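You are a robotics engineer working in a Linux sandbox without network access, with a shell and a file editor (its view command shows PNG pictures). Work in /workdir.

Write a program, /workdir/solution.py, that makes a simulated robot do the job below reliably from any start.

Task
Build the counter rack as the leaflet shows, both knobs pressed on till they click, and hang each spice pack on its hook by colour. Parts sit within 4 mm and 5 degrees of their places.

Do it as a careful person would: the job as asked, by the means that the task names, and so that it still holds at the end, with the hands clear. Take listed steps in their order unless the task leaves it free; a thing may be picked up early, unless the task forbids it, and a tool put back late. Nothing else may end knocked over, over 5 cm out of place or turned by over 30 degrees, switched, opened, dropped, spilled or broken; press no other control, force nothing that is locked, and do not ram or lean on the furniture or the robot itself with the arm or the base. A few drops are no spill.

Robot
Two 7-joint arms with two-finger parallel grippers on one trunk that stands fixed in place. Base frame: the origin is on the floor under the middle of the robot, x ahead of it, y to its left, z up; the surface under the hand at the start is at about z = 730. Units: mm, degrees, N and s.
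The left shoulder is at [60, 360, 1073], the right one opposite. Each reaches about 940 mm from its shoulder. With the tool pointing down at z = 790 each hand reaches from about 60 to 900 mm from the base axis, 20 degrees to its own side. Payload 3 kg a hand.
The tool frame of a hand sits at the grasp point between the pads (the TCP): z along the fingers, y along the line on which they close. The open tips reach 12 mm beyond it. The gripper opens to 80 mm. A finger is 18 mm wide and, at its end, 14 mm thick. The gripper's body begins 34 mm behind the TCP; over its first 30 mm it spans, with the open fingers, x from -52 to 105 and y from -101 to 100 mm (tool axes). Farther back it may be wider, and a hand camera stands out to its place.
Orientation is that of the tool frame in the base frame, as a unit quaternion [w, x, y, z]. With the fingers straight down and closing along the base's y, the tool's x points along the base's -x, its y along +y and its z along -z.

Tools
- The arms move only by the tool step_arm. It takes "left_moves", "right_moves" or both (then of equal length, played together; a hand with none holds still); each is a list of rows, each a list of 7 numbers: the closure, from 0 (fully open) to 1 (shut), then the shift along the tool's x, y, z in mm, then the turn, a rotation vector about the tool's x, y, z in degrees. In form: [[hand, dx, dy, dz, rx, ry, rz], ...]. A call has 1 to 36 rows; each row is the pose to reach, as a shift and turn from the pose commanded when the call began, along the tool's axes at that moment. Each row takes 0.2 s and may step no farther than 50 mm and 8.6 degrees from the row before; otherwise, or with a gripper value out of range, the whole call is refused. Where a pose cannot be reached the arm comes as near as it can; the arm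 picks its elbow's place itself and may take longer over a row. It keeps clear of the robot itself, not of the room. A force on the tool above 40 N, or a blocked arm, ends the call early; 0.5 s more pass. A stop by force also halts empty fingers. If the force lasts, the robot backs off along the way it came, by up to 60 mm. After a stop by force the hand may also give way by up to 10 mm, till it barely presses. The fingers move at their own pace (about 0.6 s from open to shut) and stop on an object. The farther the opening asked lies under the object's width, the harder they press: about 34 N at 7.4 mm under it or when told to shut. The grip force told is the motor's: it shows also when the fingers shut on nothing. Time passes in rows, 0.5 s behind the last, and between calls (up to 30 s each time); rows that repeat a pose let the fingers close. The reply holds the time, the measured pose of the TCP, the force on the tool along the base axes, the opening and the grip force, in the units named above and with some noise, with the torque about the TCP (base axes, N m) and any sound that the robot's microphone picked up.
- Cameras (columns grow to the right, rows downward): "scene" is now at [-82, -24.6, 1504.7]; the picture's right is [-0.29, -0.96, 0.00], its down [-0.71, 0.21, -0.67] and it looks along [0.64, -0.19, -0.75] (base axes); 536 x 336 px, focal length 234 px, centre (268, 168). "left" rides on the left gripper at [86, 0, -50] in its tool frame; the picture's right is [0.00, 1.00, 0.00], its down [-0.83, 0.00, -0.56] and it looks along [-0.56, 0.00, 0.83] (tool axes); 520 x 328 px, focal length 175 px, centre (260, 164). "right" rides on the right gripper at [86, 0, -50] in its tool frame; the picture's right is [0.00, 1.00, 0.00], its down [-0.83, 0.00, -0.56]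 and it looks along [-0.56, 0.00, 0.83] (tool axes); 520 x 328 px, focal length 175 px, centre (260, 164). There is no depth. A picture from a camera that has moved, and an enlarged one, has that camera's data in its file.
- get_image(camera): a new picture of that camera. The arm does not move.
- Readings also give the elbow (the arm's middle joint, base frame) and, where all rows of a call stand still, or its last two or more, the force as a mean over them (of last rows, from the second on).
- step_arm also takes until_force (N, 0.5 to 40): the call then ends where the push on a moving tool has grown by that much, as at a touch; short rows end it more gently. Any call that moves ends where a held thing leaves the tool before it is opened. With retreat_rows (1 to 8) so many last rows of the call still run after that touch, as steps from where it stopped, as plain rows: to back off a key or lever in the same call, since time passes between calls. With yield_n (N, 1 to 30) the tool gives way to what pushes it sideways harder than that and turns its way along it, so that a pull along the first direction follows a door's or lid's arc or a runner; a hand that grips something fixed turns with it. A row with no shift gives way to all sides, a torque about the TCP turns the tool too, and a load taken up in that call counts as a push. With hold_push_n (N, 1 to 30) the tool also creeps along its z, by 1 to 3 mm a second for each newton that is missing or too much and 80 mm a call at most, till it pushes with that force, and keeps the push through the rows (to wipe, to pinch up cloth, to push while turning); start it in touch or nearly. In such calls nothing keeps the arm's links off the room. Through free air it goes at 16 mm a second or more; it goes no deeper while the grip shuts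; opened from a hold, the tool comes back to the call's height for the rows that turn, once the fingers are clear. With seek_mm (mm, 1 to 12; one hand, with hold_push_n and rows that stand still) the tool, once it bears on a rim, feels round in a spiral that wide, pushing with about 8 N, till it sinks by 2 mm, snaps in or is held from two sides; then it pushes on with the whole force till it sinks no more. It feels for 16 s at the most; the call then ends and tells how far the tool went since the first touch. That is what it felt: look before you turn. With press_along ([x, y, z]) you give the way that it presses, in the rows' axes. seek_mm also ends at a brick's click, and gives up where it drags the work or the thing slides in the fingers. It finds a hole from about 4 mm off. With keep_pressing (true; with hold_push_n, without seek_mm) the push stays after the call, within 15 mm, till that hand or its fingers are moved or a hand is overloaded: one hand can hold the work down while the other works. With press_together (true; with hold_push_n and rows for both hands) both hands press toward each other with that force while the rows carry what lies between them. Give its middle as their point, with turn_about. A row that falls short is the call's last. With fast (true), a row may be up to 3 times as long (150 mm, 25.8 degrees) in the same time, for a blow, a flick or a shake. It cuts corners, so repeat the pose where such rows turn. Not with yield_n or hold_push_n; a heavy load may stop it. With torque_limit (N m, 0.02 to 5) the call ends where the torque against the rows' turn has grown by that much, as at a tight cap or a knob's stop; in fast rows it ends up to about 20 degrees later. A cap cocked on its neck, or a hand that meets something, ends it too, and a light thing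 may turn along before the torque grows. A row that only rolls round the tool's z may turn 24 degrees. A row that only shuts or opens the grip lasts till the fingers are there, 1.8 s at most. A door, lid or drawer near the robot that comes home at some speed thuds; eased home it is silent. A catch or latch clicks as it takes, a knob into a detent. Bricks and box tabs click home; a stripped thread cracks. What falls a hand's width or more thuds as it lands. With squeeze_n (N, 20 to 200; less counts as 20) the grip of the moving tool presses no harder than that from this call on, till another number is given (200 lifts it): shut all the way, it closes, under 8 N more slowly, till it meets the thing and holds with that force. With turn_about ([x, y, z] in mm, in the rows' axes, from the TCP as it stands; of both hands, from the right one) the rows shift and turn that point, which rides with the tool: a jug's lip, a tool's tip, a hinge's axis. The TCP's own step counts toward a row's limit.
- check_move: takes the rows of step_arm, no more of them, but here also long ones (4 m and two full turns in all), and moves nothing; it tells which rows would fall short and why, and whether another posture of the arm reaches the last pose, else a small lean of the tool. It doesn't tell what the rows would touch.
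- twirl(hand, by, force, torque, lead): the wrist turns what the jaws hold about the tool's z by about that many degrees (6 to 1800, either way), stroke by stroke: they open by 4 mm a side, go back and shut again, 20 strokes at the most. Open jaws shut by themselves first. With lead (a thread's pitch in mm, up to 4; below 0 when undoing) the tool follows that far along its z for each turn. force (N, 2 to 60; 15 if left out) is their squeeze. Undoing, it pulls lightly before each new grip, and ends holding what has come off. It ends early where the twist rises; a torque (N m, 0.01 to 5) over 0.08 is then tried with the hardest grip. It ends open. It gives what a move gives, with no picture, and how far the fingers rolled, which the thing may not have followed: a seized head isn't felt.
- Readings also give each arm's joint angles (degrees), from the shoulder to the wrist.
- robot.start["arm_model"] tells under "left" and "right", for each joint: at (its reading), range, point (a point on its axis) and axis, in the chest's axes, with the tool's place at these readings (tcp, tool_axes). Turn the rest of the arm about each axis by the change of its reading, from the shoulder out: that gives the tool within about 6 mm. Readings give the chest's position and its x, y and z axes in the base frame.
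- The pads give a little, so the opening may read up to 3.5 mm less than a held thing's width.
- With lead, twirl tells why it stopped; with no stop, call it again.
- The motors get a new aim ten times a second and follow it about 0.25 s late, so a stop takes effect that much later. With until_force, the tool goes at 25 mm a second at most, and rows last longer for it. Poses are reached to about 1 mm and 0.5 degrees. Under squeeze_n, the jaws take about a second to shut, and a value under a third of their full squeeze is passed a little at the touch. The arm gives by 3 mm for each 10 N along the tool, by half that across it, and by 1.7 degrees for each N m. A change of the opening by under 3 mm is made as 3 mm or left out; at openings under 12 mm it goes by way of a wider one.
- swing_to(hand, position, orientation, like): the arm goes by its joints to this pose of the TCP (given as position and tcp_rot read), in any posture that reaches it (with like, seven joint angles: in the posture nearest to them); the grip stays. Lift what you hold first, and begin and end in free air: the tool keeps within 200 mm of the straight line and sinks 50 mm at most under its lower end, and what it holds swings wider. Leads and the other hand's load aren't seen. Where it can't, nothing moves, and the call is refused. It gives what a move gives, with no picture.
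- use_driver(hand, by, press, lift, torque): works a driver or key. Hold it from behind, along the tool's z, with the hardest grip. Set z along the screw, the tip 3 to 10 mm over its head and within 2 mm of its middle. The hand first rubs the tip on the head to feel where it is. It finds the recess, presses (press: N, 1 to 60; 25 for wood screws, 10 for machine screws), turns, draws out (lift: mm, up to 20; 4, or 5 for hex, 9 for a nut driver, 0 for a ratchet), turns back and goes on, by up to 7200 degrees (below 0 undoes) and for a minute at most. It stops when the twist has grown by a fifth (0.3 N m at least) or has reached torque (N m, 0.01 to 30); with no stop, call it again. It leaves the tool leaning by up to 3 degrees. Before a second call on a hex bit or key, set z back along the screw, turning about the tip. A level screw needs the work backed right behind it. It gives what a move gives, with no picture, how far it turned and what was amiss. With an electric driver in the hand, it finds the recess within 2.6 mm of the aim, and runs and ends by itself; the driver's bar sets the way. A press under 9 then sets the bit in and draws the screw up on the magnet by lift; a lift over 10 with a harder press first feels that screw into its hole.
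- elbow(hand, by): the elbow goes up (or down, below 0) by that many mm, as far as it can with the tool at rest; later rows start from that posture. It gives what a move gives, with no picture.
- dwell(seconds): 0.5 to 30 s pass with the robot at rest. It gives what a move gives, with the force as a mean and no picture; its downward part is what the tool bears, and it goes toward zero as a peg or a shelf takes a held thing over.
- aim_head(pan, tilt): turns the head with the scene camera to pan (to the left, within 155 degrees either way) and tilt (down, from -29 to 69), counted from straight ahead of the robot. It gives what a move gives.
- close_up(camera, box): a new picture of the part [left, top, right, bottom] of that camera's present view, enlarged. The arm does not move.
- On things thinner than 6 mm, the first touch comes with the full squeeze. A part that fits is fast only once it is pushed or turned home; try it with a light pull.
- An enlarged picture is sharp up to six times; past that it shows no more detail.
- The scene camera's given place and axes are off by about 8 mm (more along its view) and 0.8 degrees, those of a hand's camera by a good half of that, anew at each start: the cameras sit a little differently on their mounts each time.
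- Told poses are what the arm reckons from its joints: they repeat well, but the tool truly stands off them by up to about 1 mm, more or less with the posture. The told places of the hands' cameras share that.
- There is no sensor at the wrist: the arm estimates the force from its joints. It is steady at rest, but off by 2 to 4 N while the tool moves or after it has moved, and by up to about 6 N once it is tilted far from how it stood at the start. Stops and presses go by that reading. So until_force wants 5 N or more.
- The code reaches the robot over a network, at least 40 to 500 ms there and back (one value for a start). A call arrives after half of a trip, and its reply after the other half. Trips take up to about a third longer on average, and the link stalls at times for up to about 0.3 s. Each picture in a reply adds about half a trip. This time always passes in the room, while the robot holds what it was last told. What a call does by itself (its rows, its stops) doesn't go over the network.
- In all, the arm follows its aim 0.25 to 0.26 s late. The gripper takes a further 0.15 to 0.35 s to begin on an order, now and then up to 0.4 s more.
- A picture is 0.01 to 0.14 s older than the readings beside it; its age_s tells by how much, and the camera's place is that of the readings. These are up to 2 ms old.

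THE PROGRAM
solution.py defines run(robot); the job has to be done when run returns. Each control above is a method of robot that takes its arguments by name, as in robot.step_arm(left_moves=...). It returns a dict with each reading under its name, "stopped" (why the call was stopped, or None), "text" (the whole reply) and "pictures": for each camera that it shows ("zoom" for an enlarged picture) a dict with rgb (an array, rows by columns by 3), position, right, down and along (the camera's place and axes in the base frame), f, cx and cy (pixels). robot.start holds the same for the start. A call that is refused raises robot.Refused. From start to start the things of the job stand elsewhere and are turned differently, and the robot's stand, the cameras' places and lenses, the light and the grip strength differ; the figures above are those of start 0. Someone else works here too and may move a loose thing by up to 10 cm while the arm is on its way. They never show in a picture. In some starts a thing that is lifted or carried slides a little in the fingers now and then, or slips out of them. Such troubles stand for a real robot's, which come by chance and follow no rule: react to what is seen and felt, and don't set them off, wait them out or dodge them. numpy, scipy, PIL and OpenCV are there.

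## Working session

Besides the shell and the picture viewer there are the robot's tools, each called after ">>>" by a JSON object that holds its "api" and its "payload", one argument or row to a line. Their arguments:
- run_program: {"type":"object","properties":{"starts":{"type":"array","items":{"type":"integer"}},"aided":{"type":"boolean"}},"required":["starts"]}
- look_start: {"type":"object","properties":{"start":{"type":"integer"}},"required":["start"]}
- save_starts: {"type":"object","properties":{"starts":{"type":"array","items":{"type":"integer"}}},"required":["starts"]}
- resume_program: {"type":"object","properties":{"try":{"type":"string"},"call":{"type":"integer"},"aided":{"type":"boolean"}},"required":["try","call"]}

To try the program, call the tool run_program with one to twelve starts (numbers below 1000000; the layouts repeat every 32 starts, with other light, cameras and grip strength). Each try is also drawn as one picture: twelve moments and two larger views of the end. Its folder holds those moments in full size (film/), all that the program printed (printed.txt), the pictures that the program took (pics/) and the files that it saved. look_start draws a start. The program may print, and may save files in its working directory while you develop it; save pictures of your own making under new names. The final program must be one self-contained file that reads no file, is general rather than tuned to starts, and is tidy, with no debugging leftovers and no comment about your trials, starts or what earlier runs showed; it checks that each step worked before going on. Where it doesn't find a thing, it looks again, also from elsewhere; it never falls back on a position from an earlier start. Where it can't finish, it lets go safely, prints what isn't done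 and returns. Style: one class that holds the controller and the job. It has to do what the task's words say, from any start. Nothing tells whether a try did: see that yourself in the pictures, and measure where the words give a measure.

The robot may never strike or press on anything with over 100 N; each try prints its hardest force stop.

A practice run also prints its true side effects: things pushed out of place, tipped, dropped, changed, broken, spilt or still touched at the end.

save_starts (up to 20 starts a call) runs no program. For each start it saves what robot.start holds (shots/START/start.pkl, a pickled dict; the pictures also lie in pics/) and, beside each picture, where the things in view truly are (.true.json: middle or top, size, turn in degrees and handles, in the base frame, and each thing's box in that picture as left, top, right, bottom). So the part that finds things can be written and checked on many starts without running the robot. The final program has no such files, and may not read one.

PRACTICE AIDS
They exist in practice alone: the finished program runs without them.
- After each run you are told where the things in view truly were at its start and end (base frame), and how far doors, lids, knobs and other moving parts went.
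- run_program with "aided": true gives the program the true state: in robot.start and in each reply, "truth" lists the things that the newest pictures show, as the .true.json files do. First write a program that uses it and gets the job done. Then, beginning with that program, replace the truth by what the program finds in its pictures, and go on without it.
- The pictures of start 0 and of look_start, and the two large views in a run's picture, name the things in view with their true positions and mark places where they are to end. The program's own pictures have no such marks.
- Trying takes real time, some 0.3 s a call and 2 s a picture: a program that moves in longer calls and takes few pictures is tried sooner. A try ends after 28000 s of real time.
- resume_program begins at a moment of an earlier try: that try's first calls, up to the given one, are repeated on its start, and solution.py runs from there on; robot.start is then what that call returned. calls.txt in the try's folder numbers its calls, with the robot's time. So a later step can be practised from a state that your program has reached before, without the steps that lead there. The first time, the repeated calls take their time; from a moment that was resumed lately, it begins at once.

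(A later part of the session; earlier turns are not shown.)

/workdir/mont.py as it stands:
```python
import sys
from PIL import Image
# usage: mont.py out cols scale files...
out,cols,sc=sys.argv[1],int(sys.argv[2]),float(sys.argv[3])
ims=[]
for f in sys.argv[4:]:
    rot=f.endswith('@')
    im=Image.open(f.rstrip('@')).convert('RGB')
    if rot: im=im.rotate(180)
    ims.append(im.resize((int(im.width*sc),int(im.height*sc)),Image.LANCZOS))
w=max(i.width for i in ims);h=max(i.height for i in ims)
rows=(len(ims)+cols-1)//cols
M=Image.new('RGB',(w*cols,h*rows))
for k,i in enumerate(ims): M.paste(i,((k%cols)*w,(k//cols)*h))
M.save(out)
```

```bash
cd /workdir; cat src/d_search.py | sed -n 150,282p
```

```text
    odds = length(np.cross(ways, zone.middle - eye)) < zone.radius + model.radius
    if odds.sum() < 8:
        return np.zeros((0, 4, 4))
    odds = odds / (cv2.blur(np.float32(mask), (41, 41))[row, column] + 0.1)
    ways = dice.choice(ways, count, p=odds / odds.sum())
    yaws = nudges(dice.uniform(-180, 180, (count, 6)) * [0, 0, 0, 0, 0, 1])
    leans = nudges(dice.normal(size=(count, 6)) * [0, 0, 0, 1, 1, 0] * dice.choice([0, 0, 10, 40], (count, 1)))
    places = yaws @ dice.choice(kind.lies, count) @ leans
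    marks = places[:, :3, :3] @ model.marks.T
    mark = marks[np.arange(count), :, dice.integers(30, size=count)]
    height = zone.floor + dice.exponential(5, count) + mark[:, 2] - marks[:, 2].min(1)
    places[:, :3, 3] = eye + ways * ((height - eye[2]) / np.minimum(ways[:, 2], -0.01))[:, None] - mark
    return places


def strides(model, least):
    """The shifts and turns that move a model's points by about 1 mm, taking no lever as shorter than `least`."""
    spread = model.cloud.var(0)
    return np.r_[1, 1, 1, 57 / np.maximum(np.sqrt(spread.sum() - spread), least)]


def winnow(kind, places, cost, dice, free=1):
    """Narrows many rough poses down to a few good and unlike ones, changing them along the free axes."""
    model = kind.shape
    far = 6 + model.radius / 5
    costs = cost(places, far)
    for reach, count in ((far, 100), (far / 2, 50), (3, 25), (1.5, 15)):
        steps = reach / 2 * strides(model, 2 * reach) * free
        places, costs = climb(distinct(kind, places, costs, count), lambda tried: cost(tried, reach),
                              pose(model.marks[:30].mean(0)), steps, 2000 // count, dice)
    return distinct(kind, places, costs, 5)


def spill(thing, probe):
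    """How much of a body's main paint goes on beyond its outline, as it does round a false find."""
    pieces = [piece for piece in thing.shape.solids if piece.paint == thing.shape.paints[0]]
    halo = cv2.dilate(np.uint8(shadow(probe.view, pieces, thing.pose)), np.ones((11, 11))) > 0
    halo &= ~shadow(probe.view, thing.shape.solids, thing.pose)
    return probe.masks[probe.layers[0]][halo].sum() / (halo.sum() + 1)


def doubts(thing, probes, known):
    """What speaks against a find: wrong colours, more of its paint round it, too little seen, a place already taken."""
    marks, hulls = apply(thing.pose, thing.shape.marks), hulls_of(known)
    wrong, seen = [np.full(8, 0.5)], 0
    for probe in probes:
        view = probe.view
        column, row = padded_pixels(view, marks)
        off = (probe.maps[probe.layers, row, column] - 1.0) * project(view, marks)[1] / view.f - 0.5
        telling = not thing.shape.printed or abs(unit(apply(inverse(thing.pose), view.pose[:3, 3]))[0]) > 0.45
        wrong.append((off / 3).clip(0, 1)[(probe.ceiling[row, column] == 1) & telling | (np.abs(off) < 2)])
        seen += outline(thing, view, hulls).share
    taken = np.any([(marks[:30] @ hull.planes[:, :3].T + hull.planes[:, 3]).max(1) < -0.5 for hull in hulls], axis=0)
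    return (np.concatenate(wrong).mean() + 0.6 * np.mean([spill(thing, probe) for probe in probes])
            + 0.6 * max(0, 0.9 - seen) + 1.5 * max(0, taken.mean() - 0.12))


def search(kind, views, known, zone, dice, hints=()):
    """The body of this kind that best explains what the views show in the zone, with its `score`."""
    model = kind.shape
    probes = [colour_probe(model, view, known) for view in views]
    crowded = crowding(model, probes, zone)

    def astray(places):
        lowest = (places[:, 2, :3] @ model.marks.T).min(1) + places[:, 2, 3] - zone.floor
        middles = places @ np.r_[model.middle, 1]
        away = (length(middles[:, :2] - zone.middle[:2]) > zone.radius) | (middles @ zone.behind > 0)
        return away + (-lowest).clip(0) ** 2 / 2500 + (lowest - 18).clip(0, 40) / 500

    def cost(places, reach):
        return misfit(places, probes, reach) + astray(places) + 0.8 * crowded(places)

    def rated(place, roam):
        thing = body(model, place)
        if roam:
            align([thing], place @ pose(model.middle), 1.5 * strides(model, 6), views, known, dice)
        thing.score = fit(views, [thing], [loose(thing, (3, 6))], known, reaches=(6, 4, 3, 2))
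        thing.score -= astray(thing.pose[None])[0] + doubts(thing, probes, known)
        return thing

    def best_of(places, roam=False):
        found.extend(rated(place, roam) for place in places
                     if misfit(place[None], probes, 5)[0] + astray(place[None])[0] < 0.47 + 0.15 * model.printed)
        return max(found, key=lambda thing: thing.score)

    found = [Bag(score=-1)]
    best = best_of(hints)
    if best.score < SURE:
        places = np.concatenate([guesses(kind, probe, zone, dice) for probe in probes])
        best = best_of(winnow(kind, places, cost, dice) if len(places) else [])
    if best.score > 0:
        best = best_of([best.pose @ twin for twin in kind.twins])
        best = best_of([best.pose] * 2, roam=True)
    return best


def align(things, frame, doubt, views, others, dice, coarse=1):
    """Moves bodies together, within about three times `doubt` in the frame, to where most edges match them."""
    hulls = hulls_of([*others, *things])
    probes = [edge_probe(thing, frame, view, hulls) for thing, view in product(things, views)]
    probes = [probe for probe in probes if len(probe.points)]
    if not probes:
        return
    doubt = np.repeat(doubt, 6 // len(doubt))

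    def cost(places):
        moves = inverse(frame) @ places
        sixes = np.c_[moves[:, :3, 3], 57 * moves[:, [2, 0, 1], [1, 2, 0]]]
        return misfit(places, probes, reach * coarse) + 0.012 * length(sixes / doubt)

    places, reach = frame @ nudges(dice.normal(size=(2000, 6)) * doubt * np.linspace(0, 2, 2000)[:, None]), 3
    costs = cost(places)
    for reach, count in ((3, 40), (2, 15), (1.2, 5)):
        best = places[np.argsort(costs)[:count]]
        places, costs = climb(best, cost, np.eye(4), doubt * reach / 12, 400 // count, dice)
    for thing in things:
        thing.pose = places[costs.argmin()] @ np.linalg.solve(frame, thing.pose)


def refit(thing, frame, doubt, bases, mouth, views, others, dice):
    """Fits a body that may have moved by `doubt` in the frame, and the bases round the mouth of its place."""
    ghosts = [body(base.shape, base.pose) for base in bases]
    freedoms = [freedom([thing], doubt, frame)]
    if ghosts:
        freedoms.append(freedom(ghosts, (1.3, 0.15), mouth))
        align(ghosts, mouth, (1.5, 0.15), views, [*others, thing], dice)
        if ghosts[0].shape.radius < 100:
            freedoms.append(loose(ghosts[0], (0.5, 50 / ghosts[0].shape.radius)))
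    align([thing], frame, doubt, views, others + ghosts, dice)
    share = fit(views, [thing, *ghosts], freedoms, others, reaches=(5, 4, 3, 2))
    return Bag(share=share, pose=thing.pose, base=ghosts[0].pose if ghosts else None)
```

```bash
cd /workdir; grep -n "=====\|TROUBLE\|plan\|offset\|lose" runs/028_start66/log.txt | head -75 | cut -c1-190
```

```text
11:  89 c30 ===== draw_out_sign
43: 221 c51 plan seat 130 1.6s right w 2 [107.5   1.5  53.8] y90 l[-15.  -0.] 20 52 -> [ 107.5 -156.7   53.8] y90 l[-15.  -0.] 12 68
46: 268 c61 ===== left post
49: 281 c66 plan seat 18 0.2s right w 14 [ 72.9 214.3 157.7] y-14 l[-0. -0.] 32 8 -> [ 27.5 140.  161. ] y166 l[0. 0.] 24 10
59: 380 c96   offset left post 0.12 [-0.2 -0.4  0.1  0.2  0.2  0. ]
60: 380 c96 ===== right post
63: 394 c101 plan seat 16 0.3s right w 14 [  72.2 -215.2  156.8] y-1 l[-0. -0.] 32 6 -> [  27.5 -140.   161. ] y151 l[0. 0.] 24 10
71: 465 c121   offset right post 0.13 [-0.4  0.1 -0.3 -0.2  0.2 -0.1]
72: 465 c121 ===== rail
75: 477 c126 plan seat 69 0.8s right w 28 [-128.7  -39.3   16.5] y80 l[14. -2.] 46 51 -> [ 27.5  -1.4 177.3] y90 l[15. -0.] 38 18
83: 539 c144   offset rail 0.30 [ 1.1 -0.4 -0.2  0.1 -0.1  0.1]
84: 539 c144 ===== left knob
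87: 554 c149 plan seat 34 2.4s right w 20 [-142.2  186.1   16.6] y79 l[-0.  0.] 38 11 -> [ 27.6 140.7 198.6] y106 l[ 0. -0.] 30 18
95: 623 c168   offset left knob 0.24 [-0.5  0.1 -0.8  0.3  0.7  0.3]
96: 623 c168 ===== right knob
99: 641 c173 plan seat 34 2.6s right w 20 [-213.4 -284.7   16.7] y-5 l[ 0. -0.] 38 11 -> [  27.5 -140.3  198.2] y91 l[ 0. -0.] 30 18
107: 717 c195   offset right knob 0.23 [-0.2 -0.3 -0.7 -0.3 -1.   0.5]
108: 717 c195 ===== hook 1
111: 732 c200 plan seat 168 0.8s right w 14 [  7.  233.1  35.8] y90 l[-32.  -0.] 32 35 -> [ 23.4 103.4 200.7] y90 l[-30.  -0.] 24 93
121: 815 c228   offset hook 1 0.29 [-0.2  0.8 -0.5  1.1 -0.9 -0.1]
122: 815 c228 ===== hook 2
125: 829 c233 plan seat 62 0.5s right w 14 [-76.9 279.6  39.5] y90 l[-1. -0.] 32 10 -> [ 23.5  31.6 202.7] y90 l[ 0. -0.] 24 12
133: 915 c258   offset hook 2 0.26 [ 0.3 -0.  -0.3  1.2 -0.5 -0.2]
134: 915 c258 ===== hook 3
137: 931 c263 plan seat 71 0.3s right w 14 [-41.9 319.2  34.2] y-2 l[-22.   1.] 32 19 -> [ 23.7 -32.4 202.6] y90 l[ 0. -0.] 24 12
147:1017 c288   offset hook 3 0.14 [ 0.3  0.  -0.1  0.5 -0.4 -0.1]
148:1017 c288 ===== hook 4
152:1035 c294 plan seat 70 1.0s right w 16 [-127.5  367.3   26.1] y115 l[-21.  -9.] 34 14 -> [ 20.3 -96.4 194.2] y-180 l[ 0. -0.] 26 46
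160:1119 c319   offset hook 4 0.21 [ 0.8  0.  -0.   0.1 -1.   0.1]
161:1119 c319 ===== green pack
165:1138 c325 plan seat 53 0.5s right w 2.4 [ -88.7 -258.6  124.1] y90 l[ 1. -1.] 20.4 9 -> [ -4.4  77.3 195.3] y90 l[-0. -0.] 12.4 44
172:1217 c347   offset green pack 0.27 [-1.3  0.3 -1.2 -0.5  1.   0.4]
173:1217 c347 ===== yellow pack
176:1235 c352 plan seat 54 0.4s right w 2.4 [   2.  -259.6  125.2] y90 l[ 0. -1.] 20.4 9 -> [ -3.7  12.4 195.4] y90 l[ 0. -0.] 12.4 45
183:1306 c370   offset yellow pack 0.24 [ 1.  -0.1 -0.8  0.5 -1.1 -0.2]
184:1306 c370 ===== red pack
187:1326 c375 plan seat 53 0.7s right w 2.4 [ -88.8 -346.4  123.9] y90 l[ 1. -1.] 20.4 9 -> [ -3.6 -51.4 195.6] y90 l[ 0. -0.] 12.4 43
194:1399 c397   offset red pack 0.45 [ 1.7 -1.1 -1.8  0.4 -1.2  0.1]
195:1399 c397 ===== blue pack
198:1414 c402 plan seat 50 0.5s right w 2.4 [   1.4 -346.9  125. ] y90 l[ 1. -1.] 20.4 8 -> [  -3.  -115.4  195.5] y90 l[ 0. -0.] 12.4 42
205:1486 c423   offset blue pack 0.30 [ 1.6 -0.4 -0.7  0.5 -1.   0.1]
206:1486 c423 ===== sign
209:1517 c430 plan seat 69 1.5s right w 2 [ 110.7 -243.5   48.4] y92 l[ 15. -10.] 20 29 -> [ 37.6 -85.4 228.8] y90 l[15. -0.] 12 16
221:1686 c467   offset sign 1.24 [-1.5  0.6  4.7  4.1 -3.3  0.1]
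224:1708 c475   offset sign 2.68 [-4.6  3.6  9.   5.5 -3.1  2. ]
225:1708 c475 TROUBLE RuntimeError('the sign does not sit right')
227:1712 c477 ===== review
229:1745 c486   offset left knob 0.52 [-0.8 -0.6 -1.8 -1.8  1.5 -0.2]
231:1746 c486   offset right knob 0.53 [ 0.1  0.  -1.5 -2.6  0.5 -0.4]
233:1746 c486   offset green pack inf [-1.3  0.3 -1.2 -0.5  1.   0.4]
235:1769 c493   offset green pack inf [-1.3  0.3 -1.2 -0.5  1.   0.4]
236:1769 c493   lose pepper [ 5.8 75.7 69.1][178.8  1.  -0.5]
237:1769 c493 TROUBLE RuntimeError('the green pack does not sit right')
239:1773 c495 ===== review
242:1813 c506   offset left knob 0.51 [-0.4 -0.4 -1.9 -1.6 -0.7  0.3]
244:1814 c506   offset right knob 0.43 [ 0.2 -1.1 -1.3  1.2 -0.8  0.2]
246:1815 c506   offset hook 1 1.19 [ 3.9  0.5 -2.7  0.9  0.3 -3.4]
248:1815 c506   offset yellow pack inf [ 1.  -0.1 -0.8  0.5 -1.1 -0.2]
250:1837 c513   offset yellow pack inf [ 1.  -0.1 -0.8  0.5 -1.1 -0.2]
251:1837 c513   lose turmeric [ 4.6 11.1 69.6][-1.7 -1.1 0.5]
252:1837 c513 TROUBLE RuntimeError('the yellow pack does not sit right')
254:1841 c515 ===== review
256:1878 c525   offset left knob 0.45 [-0.4 -0.4 -1.7  0.5 -0.1  0.2]
258:1879 c525   offset right knob 0.46 [ 0.6 -1.1 -1.3 -0.1 -0.   0. ]
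260:1879 c525   offset hook 1 0.69 [-1.   1.6 -0.2  2.2 -1.5 -2.2]
262:1879 c525   offset hook 2 1.81 [-1.5  1.2 -1.4  6.6 -6.1 -0.8]
264:1899 c532   offset hook 2 1.59 [-0.8  0.  -3.1  0.2 -7.9 -0.1]
265:1899 c532 TROUBLE RuntimeError('the hook 2 does not sit right')
267:1902 c534 ===== review
269:1932 c543   offset left knob 0.50 [-0.6 -0.5 -1.9  1.5 -0.1 -0.1]
271:1932 c543   offset right knob 0.47 [ 0.1 -0.6 -1.7 -0.2  0.7 -0. ]
273:1932 c543   offset hook 1 1.16 [ 4.   0.6 -2.2  1.8 -1.6 -2. ]
275:1932 c543   offset red pack inf [ 1.7 -1.1 -1.8  0.4 -1.2  0.1]
277:1949 c550   offset red pack inf [ 1.7 -1.1 -1.8  0.4 -1.2  0.1]
278:1949 c550   lose chilli [ 3.8 -53.9 68.8][-1.4 -1.2 0.4]
```

```bash
cd /workdir; python mont.py /tmp/a.png 1 0.9 runs/028_start66/d086_*.jpg runs/028_start66/d087_*.jpg runs/028_start66/d083_*.jpg
```

```text
(no output)
```

View /tmp/a.png

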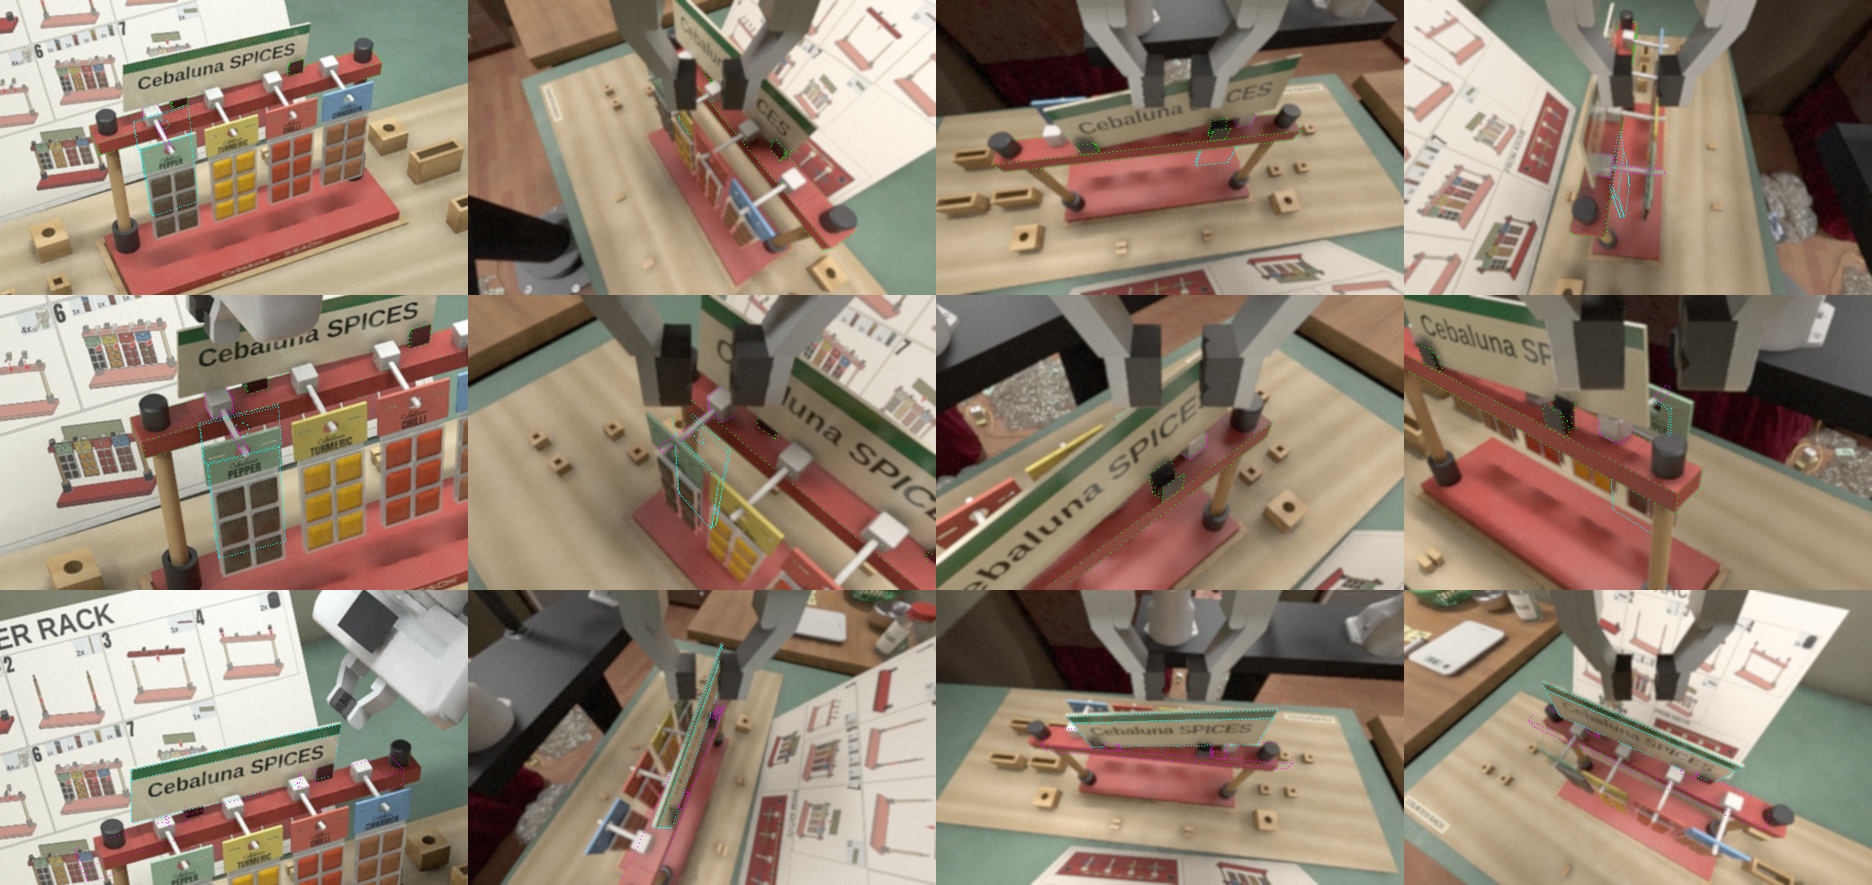

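```bash
cd /workdir; for d in runs/026_start* runs/027_start* runs/028_start*; do n=$(grep -n "===== sign" $d/log.txt | head -1 | cut -d: -f1); [ -n "$n" ] && { echo "$d"; sed -n "$n,+40p" $d/log.txt | grep "search sign\|plan seat\|offset sign\|hand \[" | head -6 | cut -c10-150 | awk 'NR<=3 || /offset/'; }; done 2>&1 | sed 's/  */ /g' | head -90
```

```text
runs/026_start0
 search sign 0.76 [ 106.5 -157.4 -1. ][-0.2 0.4 0.3]
 plan seat 84 0.6s right w 2 [ 106.8 -192.6 52.9] y90 l[0. 0.] 20 42 -> [ 37.1 -34.8 233.7] y90 l[ 0. -0.] 12 7
 measure d088 0.87 [87, 87, 78] 2 hand [ 1. 0.6 -0.8 0.7 0. -0. ] base [-2.7 -0.4 0.5 -0.1 -0.1 -0. ]
 offset sign 0.70 [-1.5 0.9 -2.2 0. 0.2 0.1]
 offset sign 0.44 [-1. 0.4 -1.3 0. -2.2 0. ]
runs/026_start16
 search sign 0.82 [ 107.3 -158.1 -0.7][-0.1 -0.2 0. ]
 plan seat 86 0.7s right w 2 [ 106.9 -243.2 53.2] y90 l[ 0. -0.] 20 44 -> [ 37.5 -84.7 233.7] y90 l[0. 0.] 12 7
 measure d075 0.90 [90, 90, 89] 2 hand [ 1.3 0.3 -1.2 1. 0.8 -0. ] base [-3.7 -0.2 0.8 0.1 -0.1 0. ]
 offset sign 0.71 [-1.5 -0.5 -2.4 0.4 -0.7 0.3]
 offset sign 0.46 [-1. -0.3 -1.3 0.1 -2.3 0.1]
runs/026_start3
 search sign 0.67 [ 118.6 -161.4 -1.9][-0.1 -8.4 -0.8]
 plan seat 71 1.0s right w 2 [ 111.1 -245.7 47.8] y91 l[14. -8.] 20 31 -> [ 37.2 -85.4 229.3] y90 l[15. 0.] 12 16
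 measure d075 0.89 [88, 88, 89] 2 hand [-4.9 0.1 0.6 0.3 13.2 -0.6] base [-3.1 -1.2 -0.2 0. -0.2 -0.1]
 offset sign 0.63 [-1.3 -0.9 -2. 0.8 -1. 0.5]
 offset sign 0.35 [-0.7 -0.6 -1. 0.1 -1.7 -0.2]
runs/026_start43
 search sign 0.80 [ 107.4 -158.8 -0.5][ 0.2 -0.1 0.2]
 plan seat 76 0.5s right w 2 [ 107.6 -244. 53.2] y90 l[ 0. -0.] 20 35 -> [ 37.6 -84.6 233.5] y90 l[ 0. -0.] 12 6
 measure d077 0.86 [86, 86, 65] 2 hand [-0.7 -0.1 -0.4 0.9 0.7 0.2] base [-3.8 -1.4 0.6 -0.1 -0.3 -0. ]
 offset sign 0.63 [-0.3 0.2 -2.5 -0.2 -1.7 -0.3]
 offset sign 0.61 [-1.5 0.6 -1.2 0. -3. -0.2]
runs/026_start5
 search sign 0.75 [ 106.7 -160. -1.5][-0. 0.3 0.2]
 plan seat 83 0.5s right w 2 [ 107. -245.2 52.3] y90 l[0. 0.] 20 42 -> [ 37.9 -84.9 234. ] y90 l[0. 0.] 12 7
 measure d076 0.88 [84, 84, 71] 2 hand [ 0.6 0.5 -0.2 0.8 0.1 -0. ] base [-3.9 -0.5 -0. 0.1 -0.2 -0.1]
 offset sign 0.69 [-1.9 -0.3 -2. -0.1 0.2 -0.1]
 offset sign 0.53 [-1.7 0.3 -0.9 0. -2.6 -0.2]
runs/026_start6
 search sign 0.73 [ 106.8 -158.8 0.2][0. 0.5 0.1]
 plan seat 77 0.4s right w 2 [ 107.3 -243.8 54.1] y90 l[0. 1.] 20 35 -> [ 36.9 -84.9 234.6] y90 l[ 0. -0.] 12 7
 measure d081 0.85 [85, 81, 66] 2 hand [ 0.4 -0.3 0.7 -0.4 0.2 -0.1] base [-3.3 -0.9 -0.4 0.1 -0.2 -0.1]
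 offset sign 0.62 [-0.2 -0.3 -2.4 -0.1 -1.8 -0.4]
 offset sign 0.44 [-1.1 0. -1.1 0. -2.2 -0.1]
runs/027_start42
 search sign 0.74 [ 108. -157.6 0.2][-0. -1. -0.1]
 plan seat 80 0.5s right w 2 [ 107. -193.8 54.1] y90 l[15. -1.] 20 30 -> [ 37.1 -36.4 234.1] y90 l[15. -0.] 12 15
 measure d112 0.87 [87, 86, 54] 2 hand [ 0.3 0.1 1.1 1. 0.1 -0.5] base [-2.4 -1.6 -0.8 -0. -0.1 -0.3]
 offset sign 0.63 [-0.5 -0.9 -2.3 0.2 -0.7 0.2]
 offset sign 0.49 [-1. -0.2 -1. 0.2 -2.4 0.3]
runs/027_start47
 search sign 0.80 [ 107.2 -157.5 -0.6][ 0.1 -0.3 0.1]
 plan seat 85 0.7s right w 2 [ 107.1 -242.6 53.3] y90 l[ 0. -0.] 20 43 -> [ 37.3 -85.6 233.8] y90 l[0. 0.] 12 6
 measure d101 0.84 [84, 83, 84] 2 hand [ 0.2 0.1 1.5 -0.3 0.3 -0.1] base [-2.8 0.7 -0.4 -0.1 -0.2 0.2]
 offset sign 0.61 [-0.4 -0.1 -2.4 -0.3 -1.1 -0.2]
 offset sign 0.42 [-1.1 0.5 -1.1 0.1 -1.9 0.1]
runs/027_start7
 search sign 0.83 [ 108. -156.6 -1. ][ 0.1 -0.2 0. ]
 plan seat 89 0.4s right w 2 [ 107.9 -193. 52.8] y90 l[15. -0.] 20 39 -> [ 37.1 -36.9 233.5] y90 l[15. 0.] 12 15
 measure d109 0.84 [84, 84, 84] 2 hand [-0.5 0.6 -0.3 1.2 -0.3 -0.1] base [-4.1 0.1 0.6 0.1 -0.2 0.1]
 offset sign 0.57 [-1.7 1.3 -0.8 0. -2.1 0.3]
 offset sign 0.53 [-1.1 1.5 -1.1 0. -2.1 -0.1]
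runs/027_start9
 search sign 0.72 [ 107.9 -158.4 -0.5][0.2 0.4 0.3]
 plan seat 80 0.4s right w 2 [ 108.7 -243.6 53. ] y90 l[0. 0.] 20 38 -> [ 36.9 -85. 234.5] y90 l[ 0. -0.] 12 7
 measure d115 0.90 [90, 90, 60] 2 hand [ 0.8 0.4 -0.5 1.4 0.4 0. ] base [-3. 0.1 -0.1 0. -0.1 -0. ]
 offset sign 0.66 [-1.3 0.2 -2.3 -0.1 -0.5 -0.2]
 offset sign 0.62 [-0.8 0.4 -1.1 0. -3.1 0.2]
runs/028_start65
 search sign 0.73 [ 108.4 -158.1 0.6][ 0.2 -0.6 0.7]
 plan seat 74 0.9s right w 2 [ 108.2 -243.7 53.5] y90 l[ 1. -1.] 20 32 -> [ 36.5 -85.4 233.7] y90 l[0. 0.] 12 7
 measure d075 0.89 [88, 88, 58] 2 hand [-0.5 0.1 0.1 0.5 0.6 0.3] base [-3.9 0.6 0.5 -0. -0.2 0. ]
 offset sign 0.64 [-0.7 -0.3 -2.5 -0.3 -0.7 -0.4]
 offset sign 0.53 [-1. 0.2 -1.1 -0. -2.7 0.1]
runs/028_start66
 search sign 0.66 [ 118.4 -158.3 0.3][ 1. -10.8 0. ]
 plan seat 69 1.5s right w 2 [ 110.7 -243.5 48.4] y92 l[ 15. -10.] 20 29 -> [ 37.6 -85.4 228.8] y90 l[15. -0.] 12 16
 measure d077 0.89 [84, 89, 82] 2 hand [-1.5 -0.2 2.4 1.5 27.3 0.2] base [-4.6 -2.7 -6.1 0.5 0. -0.3]
runs/028_start68
 search sign 0.78 [ 106.5 -157.5 0.8][0.1 1.3 0.1]
 plan seat 79 0.6s right w 2 [ 107.9 -242.6 54.7] y90 l[0. 1.] 20 37 -> [ 37.4 -85. 234.2] y90 l[0. 0.] 12 7
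 measure d086 0.87 [87, 87, 64] 2 hand [-0.2 0.1 -0.1 0. 0.6 -0.3] base [-3.5 -0.7 0.1 -0.2 -0.1 -0.3]
 offset sign 0.66 [-0.7 0. -2.5 0.3 -0.7 0.3]
 offset sign 0.68 [-1.4 0.4 -1. 0. -3.4 0.2]
runs/028_start72
 search sign 0.75 [ 123. -158.6 -0. ][ -0. -19.1 0.1]
 plan seat 86 2.6s right w 2 [ 108.1 -243.6 46.4] y94 l[15. -7.] 20 45 -> [ 37.3 -85.9 228.8] y90 l[15. -0.] 12 16
 measure d083 0.84 [81, 84, 51] 2 hand [-1.1 -2.1 3. 2.4 10.4 0.8] base [-2.2 -0.6 -2.5 -0.2 -0.1 -0.4]
 offset sign 0.99 [-0.8 3. -2.5 0.2 -1.7 0. ]
runs/028_start73
 search sign 0.80 [ 107.7 -158.4 -1.2][0.2 3.9 0.1]
 plan seat inf 0.5s
 search sign 0.74 [ 106.8 -159. -0.6][ 0.3 4.4 -0. ]
runs/028_start76
 search sign 0.74 [ 110.5 -159.5 -1.1][ 0.1 -2.4 -0.4]
 plan seat 89 0.9s right w 2 [ 108.3 -195.5 52.9] y90 l[15. -2.] 20 40 -> [ 37.3 -36.1 233.6] y90 l[15. 0.] 12 15
 measure d074 0.91 [91, 91, 45] 2 hand [ 0.3 -0.1 -1.5 0.5 0.2 -0.1] base [-4.1 -0.5 0.8 -0. -0.2 -0.1]
 offset sign 0.59 [-2.2 -0.6 -0.8 0.1 -2.6 0. ]
```

```bash
cd /workdir; sed -n 90,108p runs/028_start72/log.txt | cut -c1-230 | sed 's/  */ /g'; echo; grep -n "=====\|TROUBLE\|plan\|lose\|grip\|locate" runs/028_start78/log.txt | sed 's/  */ /g' | cut -c1-170 | tail -75
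```

```text
 567 c173 swing [-13. 6. 35. 118. -14. 59. -75.] -> [ 18. 4. 3. 118. -9. 58. -79.]
 573 c176 search knob 0.89 [-201.1 -232.6 0.5][-106.2 2.7 -0.4]
 574 c176 search knob 0.32 [-76.7 334.7 4. ][176.3 59.8 -95.1]
 574 c176 survey d028 [-45. 290. 20.] missing []
 581 c177 travel [ -61.6 -292.1 293.5] y157 l[-3. -7.] [4.7 0.6] [ -21. -2. -8. 130. 1. 44. -187.] [ -29. -2. 0. 129. 1. 45. -187.] time_s: 295.1|left_position: [295.6, 696.2, 1070.0]|left_tcp_rot: [0.0, 
 590 c181 search knob 0.92 [-200.6 -233.7 0. ][-105.6 0.3 0. ]
 591 c181 locate d029 knob
 593 c181 plan seat 33 2.8s right w 20 [-200.6 -233.8 17.5] y8 l[ 0. -0.] 38 11 -> [ 27.2 -140.1 198.6] y92 l[-0. -0.] 30 17
 602 c184 measure d030 0.94 [] 2 free [-0.6 0.3 -0.1 0.2 -0. -0.4] base 
 608 c188 step_arm stopped in row 1 (right hand): the force on the tool passed its limit [-1.1, 1.0, 0.1] [-202.1 -233.2 18.4] y7 l[ 0. -0.]
 608 c188 grip 18.9 [-1.1, 1.0, 0.1] [-34. 20. 2. 154. -2. 5. -38.]
 623 c191 measure d031 0.88 [87, 87, 88] 2 hand [-1. 0.1 0.7 -1.2 -0.2 0.8] base [-0.1 -0.1 0. 0.3 0.3 -0.3]
 629 c194 measure d032 0.87 [87, 86, 87] 2 hand [-0.1 -0.1 -0.2 0.2 1.7 0. ] base [-0.4 0.1 0.2 0.2 0.2 -0.2]
 648 c196 step_arm : snap [0.6, 0.1, 18.2] [ 28.4 -141.8 198. ] y92 l[ 1. -1.]
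 650 c197 press True 26.0 from [ 0.3 -0.2 14. ] to [ 1.6 -0.6 -1.3] [0.4, 0.2, 19.6]
 660 c201 measure d033 0.97 [] 2 free [-1.3 0.3 0.1 0.7 0.3 2.2] base [ 0.3 -0.2 0.2 0.4 0.6 -0.5]
 660 c201 offset right knob 0.30 [ 0. -0.3 -1.2 0.1 0.3 0.1]
 660 c201 ===== hook 1
 671 c206 swing [ 4. 37. 38. 80. -28. 64. -151.] -> [ 31. 32. 2. 81. -4. 60. -163.]

140: 885 c244 ===== review
146: 923 c254 ===== hook 1
151: 959 c265 locate d041 hook
152: 960 c265 plan seat 103 1.1s right w 14 [-32.5 301.5 34.3] y166 l[ 6. 13.] 32 40 -> [ 24. 91.7 201.8] y90 l[15. -0.] 24 23
154: 976 c271 grip 12.8 [0.4, -0.1, 4.4] [ 34. 38. 4. 110. 15. 40. -142.]
161:1032 c289 ===== hook 2
163:1046 c294 locate d046 hook
164:1047 c294 plan seat 72 1.0s right w 16 [-144.4 337.3 25.3] y-143 l[ 13. -18.] 34 18 -> [ 20.6 31.8 194. ] y-180 l[ 0. -0.] 26 44
166:1064 c302 grip 15.5 [0.6, -0.6, -1.1] [ 68. 35. -23. 134. -46. -10. -119.]
173:1125 c318 ===== hook 3
175:1141 c323 locate d051 hook
176:1142 c323 plan seat 69 1.1s right w 14 [-82. 394.9 33.9] y93 l[ 1. -23.] 32 17 -> [ 24.1 -32.2 202.2] y90 l[ 0. -0.] 24 12
178:1161 c328 grip 13.0 [-0.1, -0.2, 1.2] [ 64. 39. -15. 116. -32. 13. -10.]
185:1213 c341 ===== hook 4
187:1237 c347 locate d056 hook
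188:1238 c347 plan seat inf 1.0s
189:1242 c347 plan lay 321 3.7s right w 14 [-36.2 185.5 20.8] y116 l[-27. -13.] 32 58 -> [-180.7 259.5 20.3] y45 l[-31. 31.] 24 223
191:1268 c353 grip 13.2 [-1.7, -0.2, -0.6] [ 42. 33. -6. 123. -42. 38. -44.]
192:1294 c358 ===== hook 4
194:1312 c363 locate d058 hook
195:1314 c363 plan seat inf 1.3s
196:1344 c363 plan lay 201 27.9s right w 14 [-194.7 247.2 21.5] y46 l[ 9. -13.] 32 16 -> [-196.9 372.6 29.8] y95 l[-56. 7.] 24 145
200:1393 c370 grip 13.0 [0.9, -0.8, 0.6] [ 41. 26. 11. 152. 21. -14. -17.]
201:1412 c374 ===== hook 4
203:1437 c381 locate d060 hook
204:1438 c381 plan seat inf 0.5s
205:1444 c381 plan lay 209 5.1s right w 14 [-196.6 334.8 23.3] y105 l[15. 5.] 32 16 -> [-196.4 195.7 29.8] y140 l[-44. -35.] 24 152
207:1467 c387 grip 13.0 [-0.5, -1.6, -0.8] [ 48. 29. 9. 134. 54. 12. -103.]
208:1488 c391 ===== hook 4
211:1508 c397 locate d062 hook
212:1508 c397 plan seat inf 0.5s
213:1522 c397 plan lay 237 7.9s right w 14 [-163.3 165.5 22.2] y-28 l[ 9. 14.] 32 34 -> [-182.8 379.4 31.2] y-135 l[-25. 25.] 24 164
215:1555 c404 grip 12.8 [0.4, -0.3, 0.9] [ 38. 21. -1. 146. 38. 25. 29.]
216:1585 c410 ===== hook 4
219:1610 c417 locate d064 hook
220:1611 c417 plan seat inf 0.8s
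221:1621 c417 plan lay 220 5.7s right w 14 [-198.6 363.3 22.8] y50 l[ 0. -1.] 32 9 -> [-199. 209.6 28.4] y90 l[-52. 0.] 24 171
223:1644 c423 grip 13.0 [-1.1, -0.5, 0.3] [ 42. 32. 12. 129. -19. 22. 20.]
224:1662 c427 ===== hook 4
226:1675 c432 locate d066 hook
227:1675 c432 plan seat inf 0.2s
228:1679 c432 plan lay 218 3.4s right w 14 [-199.9 182.3 22.6] y91 l[15. -0.] 32 32 -> [-196.9 372.6 29.8] y95 l[-56. 7.] 24 146
230:1695 c437 grip 13.0 [0.2, 0.1, 0.4] [ 38. 21. 12. 149. 85. 6. -127.]
231:1699 c438 lose hook [-199.6 193.4 62.7][-179. -0.4 -89.4]
234:1699 c438 TROUBLE RuntimeError('the part slipped out of the fingers')
236:1705 c441 ===== hook 4
241:1741 c453 locate d069 hook
242:1742 c453 plan seat inf 0.8s
243:1759 c453 plan lay 365 16.0s right w 14 [-200.1 175.4 17.7] y93 l[-45. -2.] 32 45 -> [-157.3 352.5 22.4] y-135 l[-23. 23.] 24 280
245:1800 c463 grip 13.2 [-0.4, -0.9, 0.4] [ 50. 31. 3. 131. -34. 61. -13.]
247:1822 c468 ===== hook 4
250:1839 c474 locate d071 hook
251:1839 c474 plan seat inf 0.4s
252:1841 c474 plan lay 164 2.0s right w 14 [-169. 341.6 20.9] y43 l[ 20. -21.] 32 64 -> [-151. 373.5 28.9] y90 l[-60. 0.] 24 60
254:1858 c479 grip 13.4 [-1.5, -1.3, 1.0] [ 60. 36. -4. 141. 7. -25. 5.]
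255:1881 c484 ===== hook 4
257:1904 c491 locate d073 hook
258:1905 c491 plan seat 73 0.3s right w 14 [-163.3 363.9 34.3] y77 l[ -5. -22.] 32 20 -> [ 24.2 -96.2 202.2] y90 l[ 0. -0.] 24 12
260:1917 c496 grip 13.0 [-1.0, 1.5, -1.4] [ 69. 32. -14. 126. -39. 22. 16.]
267:1978 c515 ===== green pack
270:1992 c521 locate d078 pepper
271:1993 c521 plan seat 46 0.2s right w 2.4 [ -88.2 -259. 123.7] y90 l[ 1. -2.] 20.4 9 -> [ -3.5 77.2 195.2] y90 l[ 0. -0.] 12.4 36
273:2006 c527 grip 2.1 [-0.3, 0.5, 0.7] [ -25. 5. 0. 149. 1. 26. -115.]
274:2017 c528 lose pepper [ -60.5 -173.6 219.3][ 0.1 -0.2 0.1]
277:2017 c528 TROUBLE RuntimeError('the part slipped out of the fingers')
279:2020 c530 ===== review
292:2054 c540 ===== green pack
295:2081 c550 locate d086 pepper
298:2100 c556 locate d088 pepper
299:2100 c556 plan seat 276 0.1s right w 2.4 [ -70. -371.2 46.1] y89 l[43. -0.] 20.4 82 -> [ -3.5 77.2 195.2] y-90 l[45. -0.] 8.4 194
300:2100 c556 plan lay 112 0.1s right w 2.4 [ -70. -371.2 46.1] y89 l[43. -0.] 20.4 82 -> [-162.1 213. 125.7] y45 l[-31. 31.] 12.4 30
302:2119 c563 grip 2.3 [0.4, -1.4, 0.1] [ -36. 38. -9. 109. 37. 72. -159.]
303:2125 c564 lose pepper [ -66.5 -246.2 128.9][-0.1 -0.2 88. ]
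306:2125 c564 TROUBLE RuntimeError('the part slipped out of the fingers')
308:2132 c567 ===== green pack
```

```bash
cd /workdir; sed -n '267,312p' runs/028_start78/log.txt | grep -v "swing\|offset\|free \[" | sed 's/  */ /g' | cut -c1-200; echo ======73; grep -n "TROUBLE" runs/028_start73/log.txt | cut -c1-120; n=$(grep -n "TROUBLE" runs/028_start73/log.txt | head -1 | cut -d: -f1); sed -n "$((n-8)),\$p" runs/028_start73/log.txt | grep  "=====\|TROUBLE\|plan\|lose\|grip\|search\|travel failed" | sed 's/  */ /g' | cut -c1-170 | head -70
```

```text
1978 c515 ===== green pack
1992 c521 search pepper 0.68 [ -85. -238.1 -0.9][ 0.3 -1.5 0.9]
1992 c521 locate d078 pepper
1993 c521 plan seat 46 0.2s right w 2.4 [ -88.2 -259. 123.7] y90 l[ 1. -2.] 20.4 9 -> [ -3.5 77.2 195.2] y90 l[ 0. -0.] 12.4 36
2006 c527 grip 2.1 [-0.3, 0.5, 0.7] [ -25. 5. 0. 149. 1. 26. -115.]
2017 c528 lose pepper [ -60.5 -173.6 219.3][ 0.1 -0.2 0.1]
2017 c528 step_arm stopped in row 17 (right hand): the held thing left the tool; the comm : thud [1.0, -0.4, 0.1] [ -60.9 -192.9 344.2] y90 l[ 0. -0.]
2017 c528 travel failed [ -87.5 -259.6 123.6] y90 l[ 0. -0.] [ -25. 5. 0. 149. 1. 26. -115.] -> [-58.2 76.8 205.2] y90 l[ 0. -0.] at [ -60.9 -192.9 344.2] y90 l[ 0. -0.] [ -22. -19. 7. 137. 3. 62. -10
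2017 c528 TROUBLE RuntimeError('the part slipped out of the fingers')
2020 c530 ===== review
2054 c540 ===== green pack
2069 c545 search pepper 0.34 [ -89.5 -240.7 67.7][ 5. -28.3 106. ]
2081 c550 search pepper 0.69 [ -69.7 -245.6 23.6][ 0.6 0.3 88. ]
2081 c550 locate d086 pepper
2082 c550 survey d087 [ -60.7 -173.7 20. ] missing []
2099 c556 search pepper 0.61 [ -68.9 -246.9 22.9][-0.6 0.4 88.1]
2100 c556 locate d088 pepper
2100 c556 plan seat 276 0.1s right w 2.4 [ -70. -371.2 46.1] y89 l[43. -0.] 20.4 82 -> [ -3.5 77.2 195.2] y-90 l[45. -0.] 8.4 194
2100 c556 plan lay 112 0.1s right w 2.4 [ -70. -371.2 46.1] y89 l[43. -0.] 20.4 82 -> [-162.1 213. 125.7] y45 l[-31. 31.] 12.4 30
2119 c563 grip 2.3 [0.4, -1.4, 0.1] [ -36. 38. -9. 109. 37. 72. -159.]
2125 c564 lose pepper [ -66.5 -246.2 128.9][-0.1 -0.2 88. ]
2125 c564 step_arm stopped in row 7 (right hand): the held thing left the tool; the comma [-0.3, -1.5, 1.4] [ -66.7 -370.4 152.3] y90 l[43. -0.]
2125 c564 travel failed [ -67. -370.6 45.8] y90 l[43. -0.] [ -36. 38. -9. 109. 37. 72. -159.] -> [-162.1 213. 150.7] y45 l[-31. 31.] at [ -66.7 -370.4 152.3] y90 l[43. -0.] [ -36. 26. -10. 111. 33. 80
2125 c564 TROUBLE RuntimeError('the part slipped out of the fingers')
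2132 c567 ===== green pack
======73
77: 440 c121 TROUBLE RuntimeError('the part slipped out of the fingers')
199:1227 c370 TROUBLE RuntimeError('the part slipped out of the fingers')
227:1357 c401 TROUBLE RuntimeError('the part slipped out of the fingers')
241:1465 c422 TROUBLE RuntimeError('the part slipped out of the fingers')
300:1892 c552 TROUBLE RuntimeError('the hand cannot get at the part')
 417 c114 search rail 0.87 [-152.5 0.1 23.2][-0.1 0.3 0.1]
 417 c114 plan seat 55 0.4s right w 28 [-152.5 -1.3 20.5] y90 l[15. 0.] 46 38 -> [ 27.5 -1.4 177.3] y90 l[15. -0.] 38 18
 434 c120 grip 27.5 [0.5, 0.5, -0.1] [ 9. 18. 10. 155. 77. 11. -148.]
 440 c121 lose rail [-153. 0.2 137.1][-0.2 -0.2 -0.2]
 440 c121 travel failed [-152.8 -1.4 20. ] y90 l[15. -0.] [ 9. 18. 10. 155. 77. 11. -148.] -> [ 27.5 -1.4 230.3] y90 l[15. -0.] at [-153. -1.2 134.4] y90 l[15. -0.] [ 9. 
 440 c121 TROUBLE RuntimeError('the part slipped out of the fingers')
 445 c124 ===== review
 470 c132 ===== rail
 482 c137 search rail 0.69 [-153.3 0.9 7.1][180. -0.2 180. ]
 502 c144 search rail 0.83 [-153.2 0.6 23.1][ 0.1 -0.1 -0. ]
 503 c144 plan seat 57 0.5s right w 28 [-153.2 -0.8 20.4] y90 l[15. -0.] 46 39 -> [ 27.5 -1.4 177.3] y90 l[15. -0.] 38 18
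 519 c150 grip 27.5 [-0.7, 0.5, -1.3] [ -28. 22. 41. 160. 46. -0. -125.]
 557 c161 ===== left knob
 572 c167 search knob 0.92 [-203.7 244.3 -0.6][-165.8 0.2 0. ]
 576 c167 plan seat 34 3.7s right w 20 [-203.8 244.3 16.9] y88 l[ 0. -0.] 38 11 -> [ 27.4 139.5 198.5] y117 l[ 0. -0.] 30 18
 592 c172 grip 19.2 [-0.1, -0.2, 2.0] [ 59. 24. -7. 147. 17. 9. -55.]
 638 c186 ===== right knob
 652 c192 search knob 0.93 [-170.4 -182.8 -1. ][-92.9 0.2 0.2]
 656 c192 plan seat 78 3.5s right w 20 [-170.5 -182.9 16.5] y5 l[ 0. -0.] 38 55 -> [ 27.2 -140. 198.5] y87 l[ 0. -0.] 30 18
 669 c198 grip 19.2 [-0.2, -0.3, -0.7] [-27. 18. -1. 161. -41. 1. 7.]
 721 c212 ===== hook 1
 737 c218 search hook 0.82 [-25.4 211.4 13.8][ 29.1 -22.1 0.2]
 738 c218 plan seat 152 0.9s right w 14 [-34.7 210.8 34.4] y116 l[ -3. -26.] 32 44 -> [ 22.7 99.5 202.3] y90 l[-15. -0.] 24 68
 756 c224 grip 12.8 [0.6, -1.4, 0.4] [ 53. 33. -25. 129. -74. 4. -8.]
 810 c240 ===== hook 2
 825 c245 search hook 0.76 [ 47. 370.1 12.7][-115. -22.7 0.1]
 826 c245 plan seat 83 0.8s right w 16 [ 50.7 378.1 24.7] y65 l[-21. 9.] 34 30 -> [ 19.3 31.5 194.5] y-180 l[ 0. -0.] 26 43
 844 c252 grip 15.4 [1.0, 0.5, -0.5] [ 46. 70. -6. 49. -2. 83. -22.]
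 915 c271 ===== hook 3
 929 c276 search hook 0.72 [-157.8 360.7 14. ][ 19.8 -22.4 -0. ]
 930 c276 plan seat 73 0.6s right w 14 [-165.9 357.8 35. ] y110 l[ 8. -21.] 32 21 -> [ 22.9 -32.5 202.8] y90 l[ 0. -0.] 24 12
 943 c281 grip 12.8 [-0.1, -0.2, -0.6] [ 37. 32. 11. 127. -84. 15. 16.]
1001 c300 ===== hook 4
1016 c306 search hook 0.79 [-57.3 402.1 12.4][ 52.1 -22. -0.6]
1017 c306 plan seat 70 0.6s right w 14 [-62.8 395.6 33.5] y142 l[ 17. -14.] 32 18 -> [ 23. -96.5 202.8] y90 l[ 0. -0.] 24 12
1031 c311 grip 12.8 [0.3, -1.3, 1.0] [ 54. 40. -1. 118. 32. -0. -120.]
1084 c327 ===== green pack
1100 c333 search pepper 0.71 [ -88.1 -239.3 -0.5][-179.8 0. -0.2]
1100 c333 plan seat 51 0.4s right w 2.4 [ -88.1 -258.8 124.4] y90 l[ 0. -0.] 20.4 9 -> [ -4.9 76.9 194.6] y90 l[-0. -0.] 12.4 42
1114 c339 grip 1.9 [-0.7, -0.6, 0.2] [ -18. 4. -6. 150. 1. 24. -114.]
1169 c354 ===== yellow pack
1182 c359 search turmeric 0.73 [ 2.9 -239.8 -0.7][ 0.2 -0.4 0.3]
1183 c359 plan seat 51 0.2s right w 2.4 [ 2.1 -259.4 124.2] y90 l[ 0. -0.] 20.4 9 -> [ -4.4 12.4 195.6] y90 l[ 0. -0.] 12.4 42
1195 c365 grip 1.9 [-0.8, -0.8, 0.7] [ -21. 15. 1. 134. -0. 30. -109.]
1227 c370 lose turmeric [-44.2 32.4 74.9][0.4 0.6 0.1]
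1227 c370 TROUBLE RuntimeError('the part slipped out of the fingers')
1233 c373 ===== review
1273 c381 ===== yellow pack
1290 c386 search turmeric 0.72 [-81.2 30.6 4.8][-50.8 88.8 129.1]
1317 c393 search turmeric 0.77 [-81.1 30.9 0.9][-134.5 88.3 45.1]
1318 c393 plan seat inf 1.1s
1323 c393 plan lay 317 4.5s right w 52 [-129. 30.9 13.5] y1 l[ -1. -14.] 70 60 -> [-175. 255. 50.] y90 l[-60. 0.] 62 208
1343 c399 grip 49.0 [-0.9, -2.0, 0.7] [ 39. 27. -18. 163. -4. -24. 27.]
1357 c401 lose turmeric [-137.9 221.8 141.6][-97.5 29.3 9.6]
1357 c401 travel failed [-128.2 30.8 14.4] y0 l[ -0. -17.] [ 39. 27. -18. 163. -4. -24. 27.] -> [-175. 255. 75.] y90 l[-60. 0.] at [-147.5 209.9 188.6] y74 l[-46. 3.] [11
1357 c401 TROUBLE RuntimeError('the part slipped out of the fingers')
1366 c404 ===== yellow pack
1379 c409 search turmeric 0.76 [-101. 177.7 -1.5][-131.5 85.7 -3.6]
1392 c414 search turmeric 0.78 [-100.5 177.8 0.7][-114.6 86.6 13.5]
1394 c414 plan seat inf 2.1s
1408 c414 plan lay 193 12.5s right w 52 [-153.1 111.1 16.2] y-128 l[ 32. -26.] 70 106 -> [-167.5 367.9 85.7] y-135 l[-31. 31.] 62 34
1451 c421 grip 51.8 [0.0, -1.4, -2.3] [ 59. 23. -28. 154. 151. 40. 15.]
1465 c422 lose turmeric [-106.8 297.3 205.2][-2.3 58.8 83.7]
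1465 c422 travel failed [-152.9 110. 16.3] y-128 l[ 31. -27.] [ 59. 23. -28. 154. 151. 40. 15.] -> [-167.5 367.9 110.7] y-135 l[-31. 31.] at [-107.6 212.1 219.1] y-73 l[ 
1465 c422 TROUBLE RuntimeError('the part slipped out of the fingers')
1471 c425 ===== yellow pack
1492 c431 search turmeric 0.78 [-111.7 269.9 14.7][39.7 72.4 99.8]
1509 c437 search turmeric 0.74 [-112. 270.1 13.5][ 40.1 73.5 100.2]
1512 c437 plan seat inf 2.5s
1518 c437 plan lay 292 5.8s right w 52 [-90.8 229.7 22.9] y120 l[ 5. -2.] 70 28 -> [-175. 259.6 24.8] y90 l[-12. 0.] 62 216
```

```bash
cd /workdir; cat dev/t27.py; for d in runs/026_start* runs/028_start*; do echo "$d $(grep -c 'slipped out' $d/log.txt) $(grep -B4 'slipped out' $d/log.txt | grep lose | awk '{print $4}' | tr '\n' ' ')"; done
```

```text
from off import *
# righting of hooks that lie on their side or back in the open
s=restore(f'../runs/{sys.argv[1]}.pkl'); kind=HOOK; p=s.at_hand(kind)[0]; place=[q for q in s.open_places() if q.kind is kind][0]; rng=np.random.default_rng(5)
for n in range(int(sys.argv[2])):
    roll=rng.choice([90,-90,180]); T=s.board.pose@shift(rng.uniform(-180,-120),rng.uniform(200,400))@spin(z=rng.uniform(0,360))@spin(x=roll); out=[]
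    for step in range(5):
        T=shift(z=s.floor()-lowest(kind.shape,T))@T; p.pose=T; a=s.plan(p,s.seat(place))
        if a.cost>DETOUR:
            b=s.plan(p)
            if b.cost+DETOUR/2<a.cost:
                T=b.give.tool@inverse(b.grip.tool); y,pi,r=Rotation.from_matrix(T[:3,:3]).as_euler('ZYX',degrees=True); out.append(f'lay{b.cost:.0f}{b.hand[0]} w{b.grip.width} t{tilt(b.take.tool):.0f}/{tilt(b.give.tool):.0f} ({y:.0f},{pi:.0f},{r:.0f})')
                T=pose(T[:3,3])@spin(z=y)@(spin(y=-22) if abs(r)<7 else spin(x=90*np.sign(r)) if abs(r)<135 else spin(x=180)); continue
        out.append(f'seat{a.cost:.0f}'+(f' t{tilt(a.take.tool):.0f}/{tilt(a.give.tool):.0f}' if a.cost<np.inf else '')); break
    print(roll,' > '.join(out),flush=True)
runs/026_start0 2 knob hook 
runs/026_start10 0 
runs/026_start15 2 rail knob 
runs/026_start16 0 
runs/026_start3 0 
runs/026_start43 0 
runs/026_start5 0 
runs/026_start6 0 
runs/028_start65 0 
runs/028_start66 0 
runs/028_start68 1 hook 
runs/028_start72 0 
runs/028_start73 4 rail turmeric turmeric turmeric 
runs/028_start76 0 
runs/028_start78 5 rail hook hook pepper pepper 
runs/028_start81 0 
```

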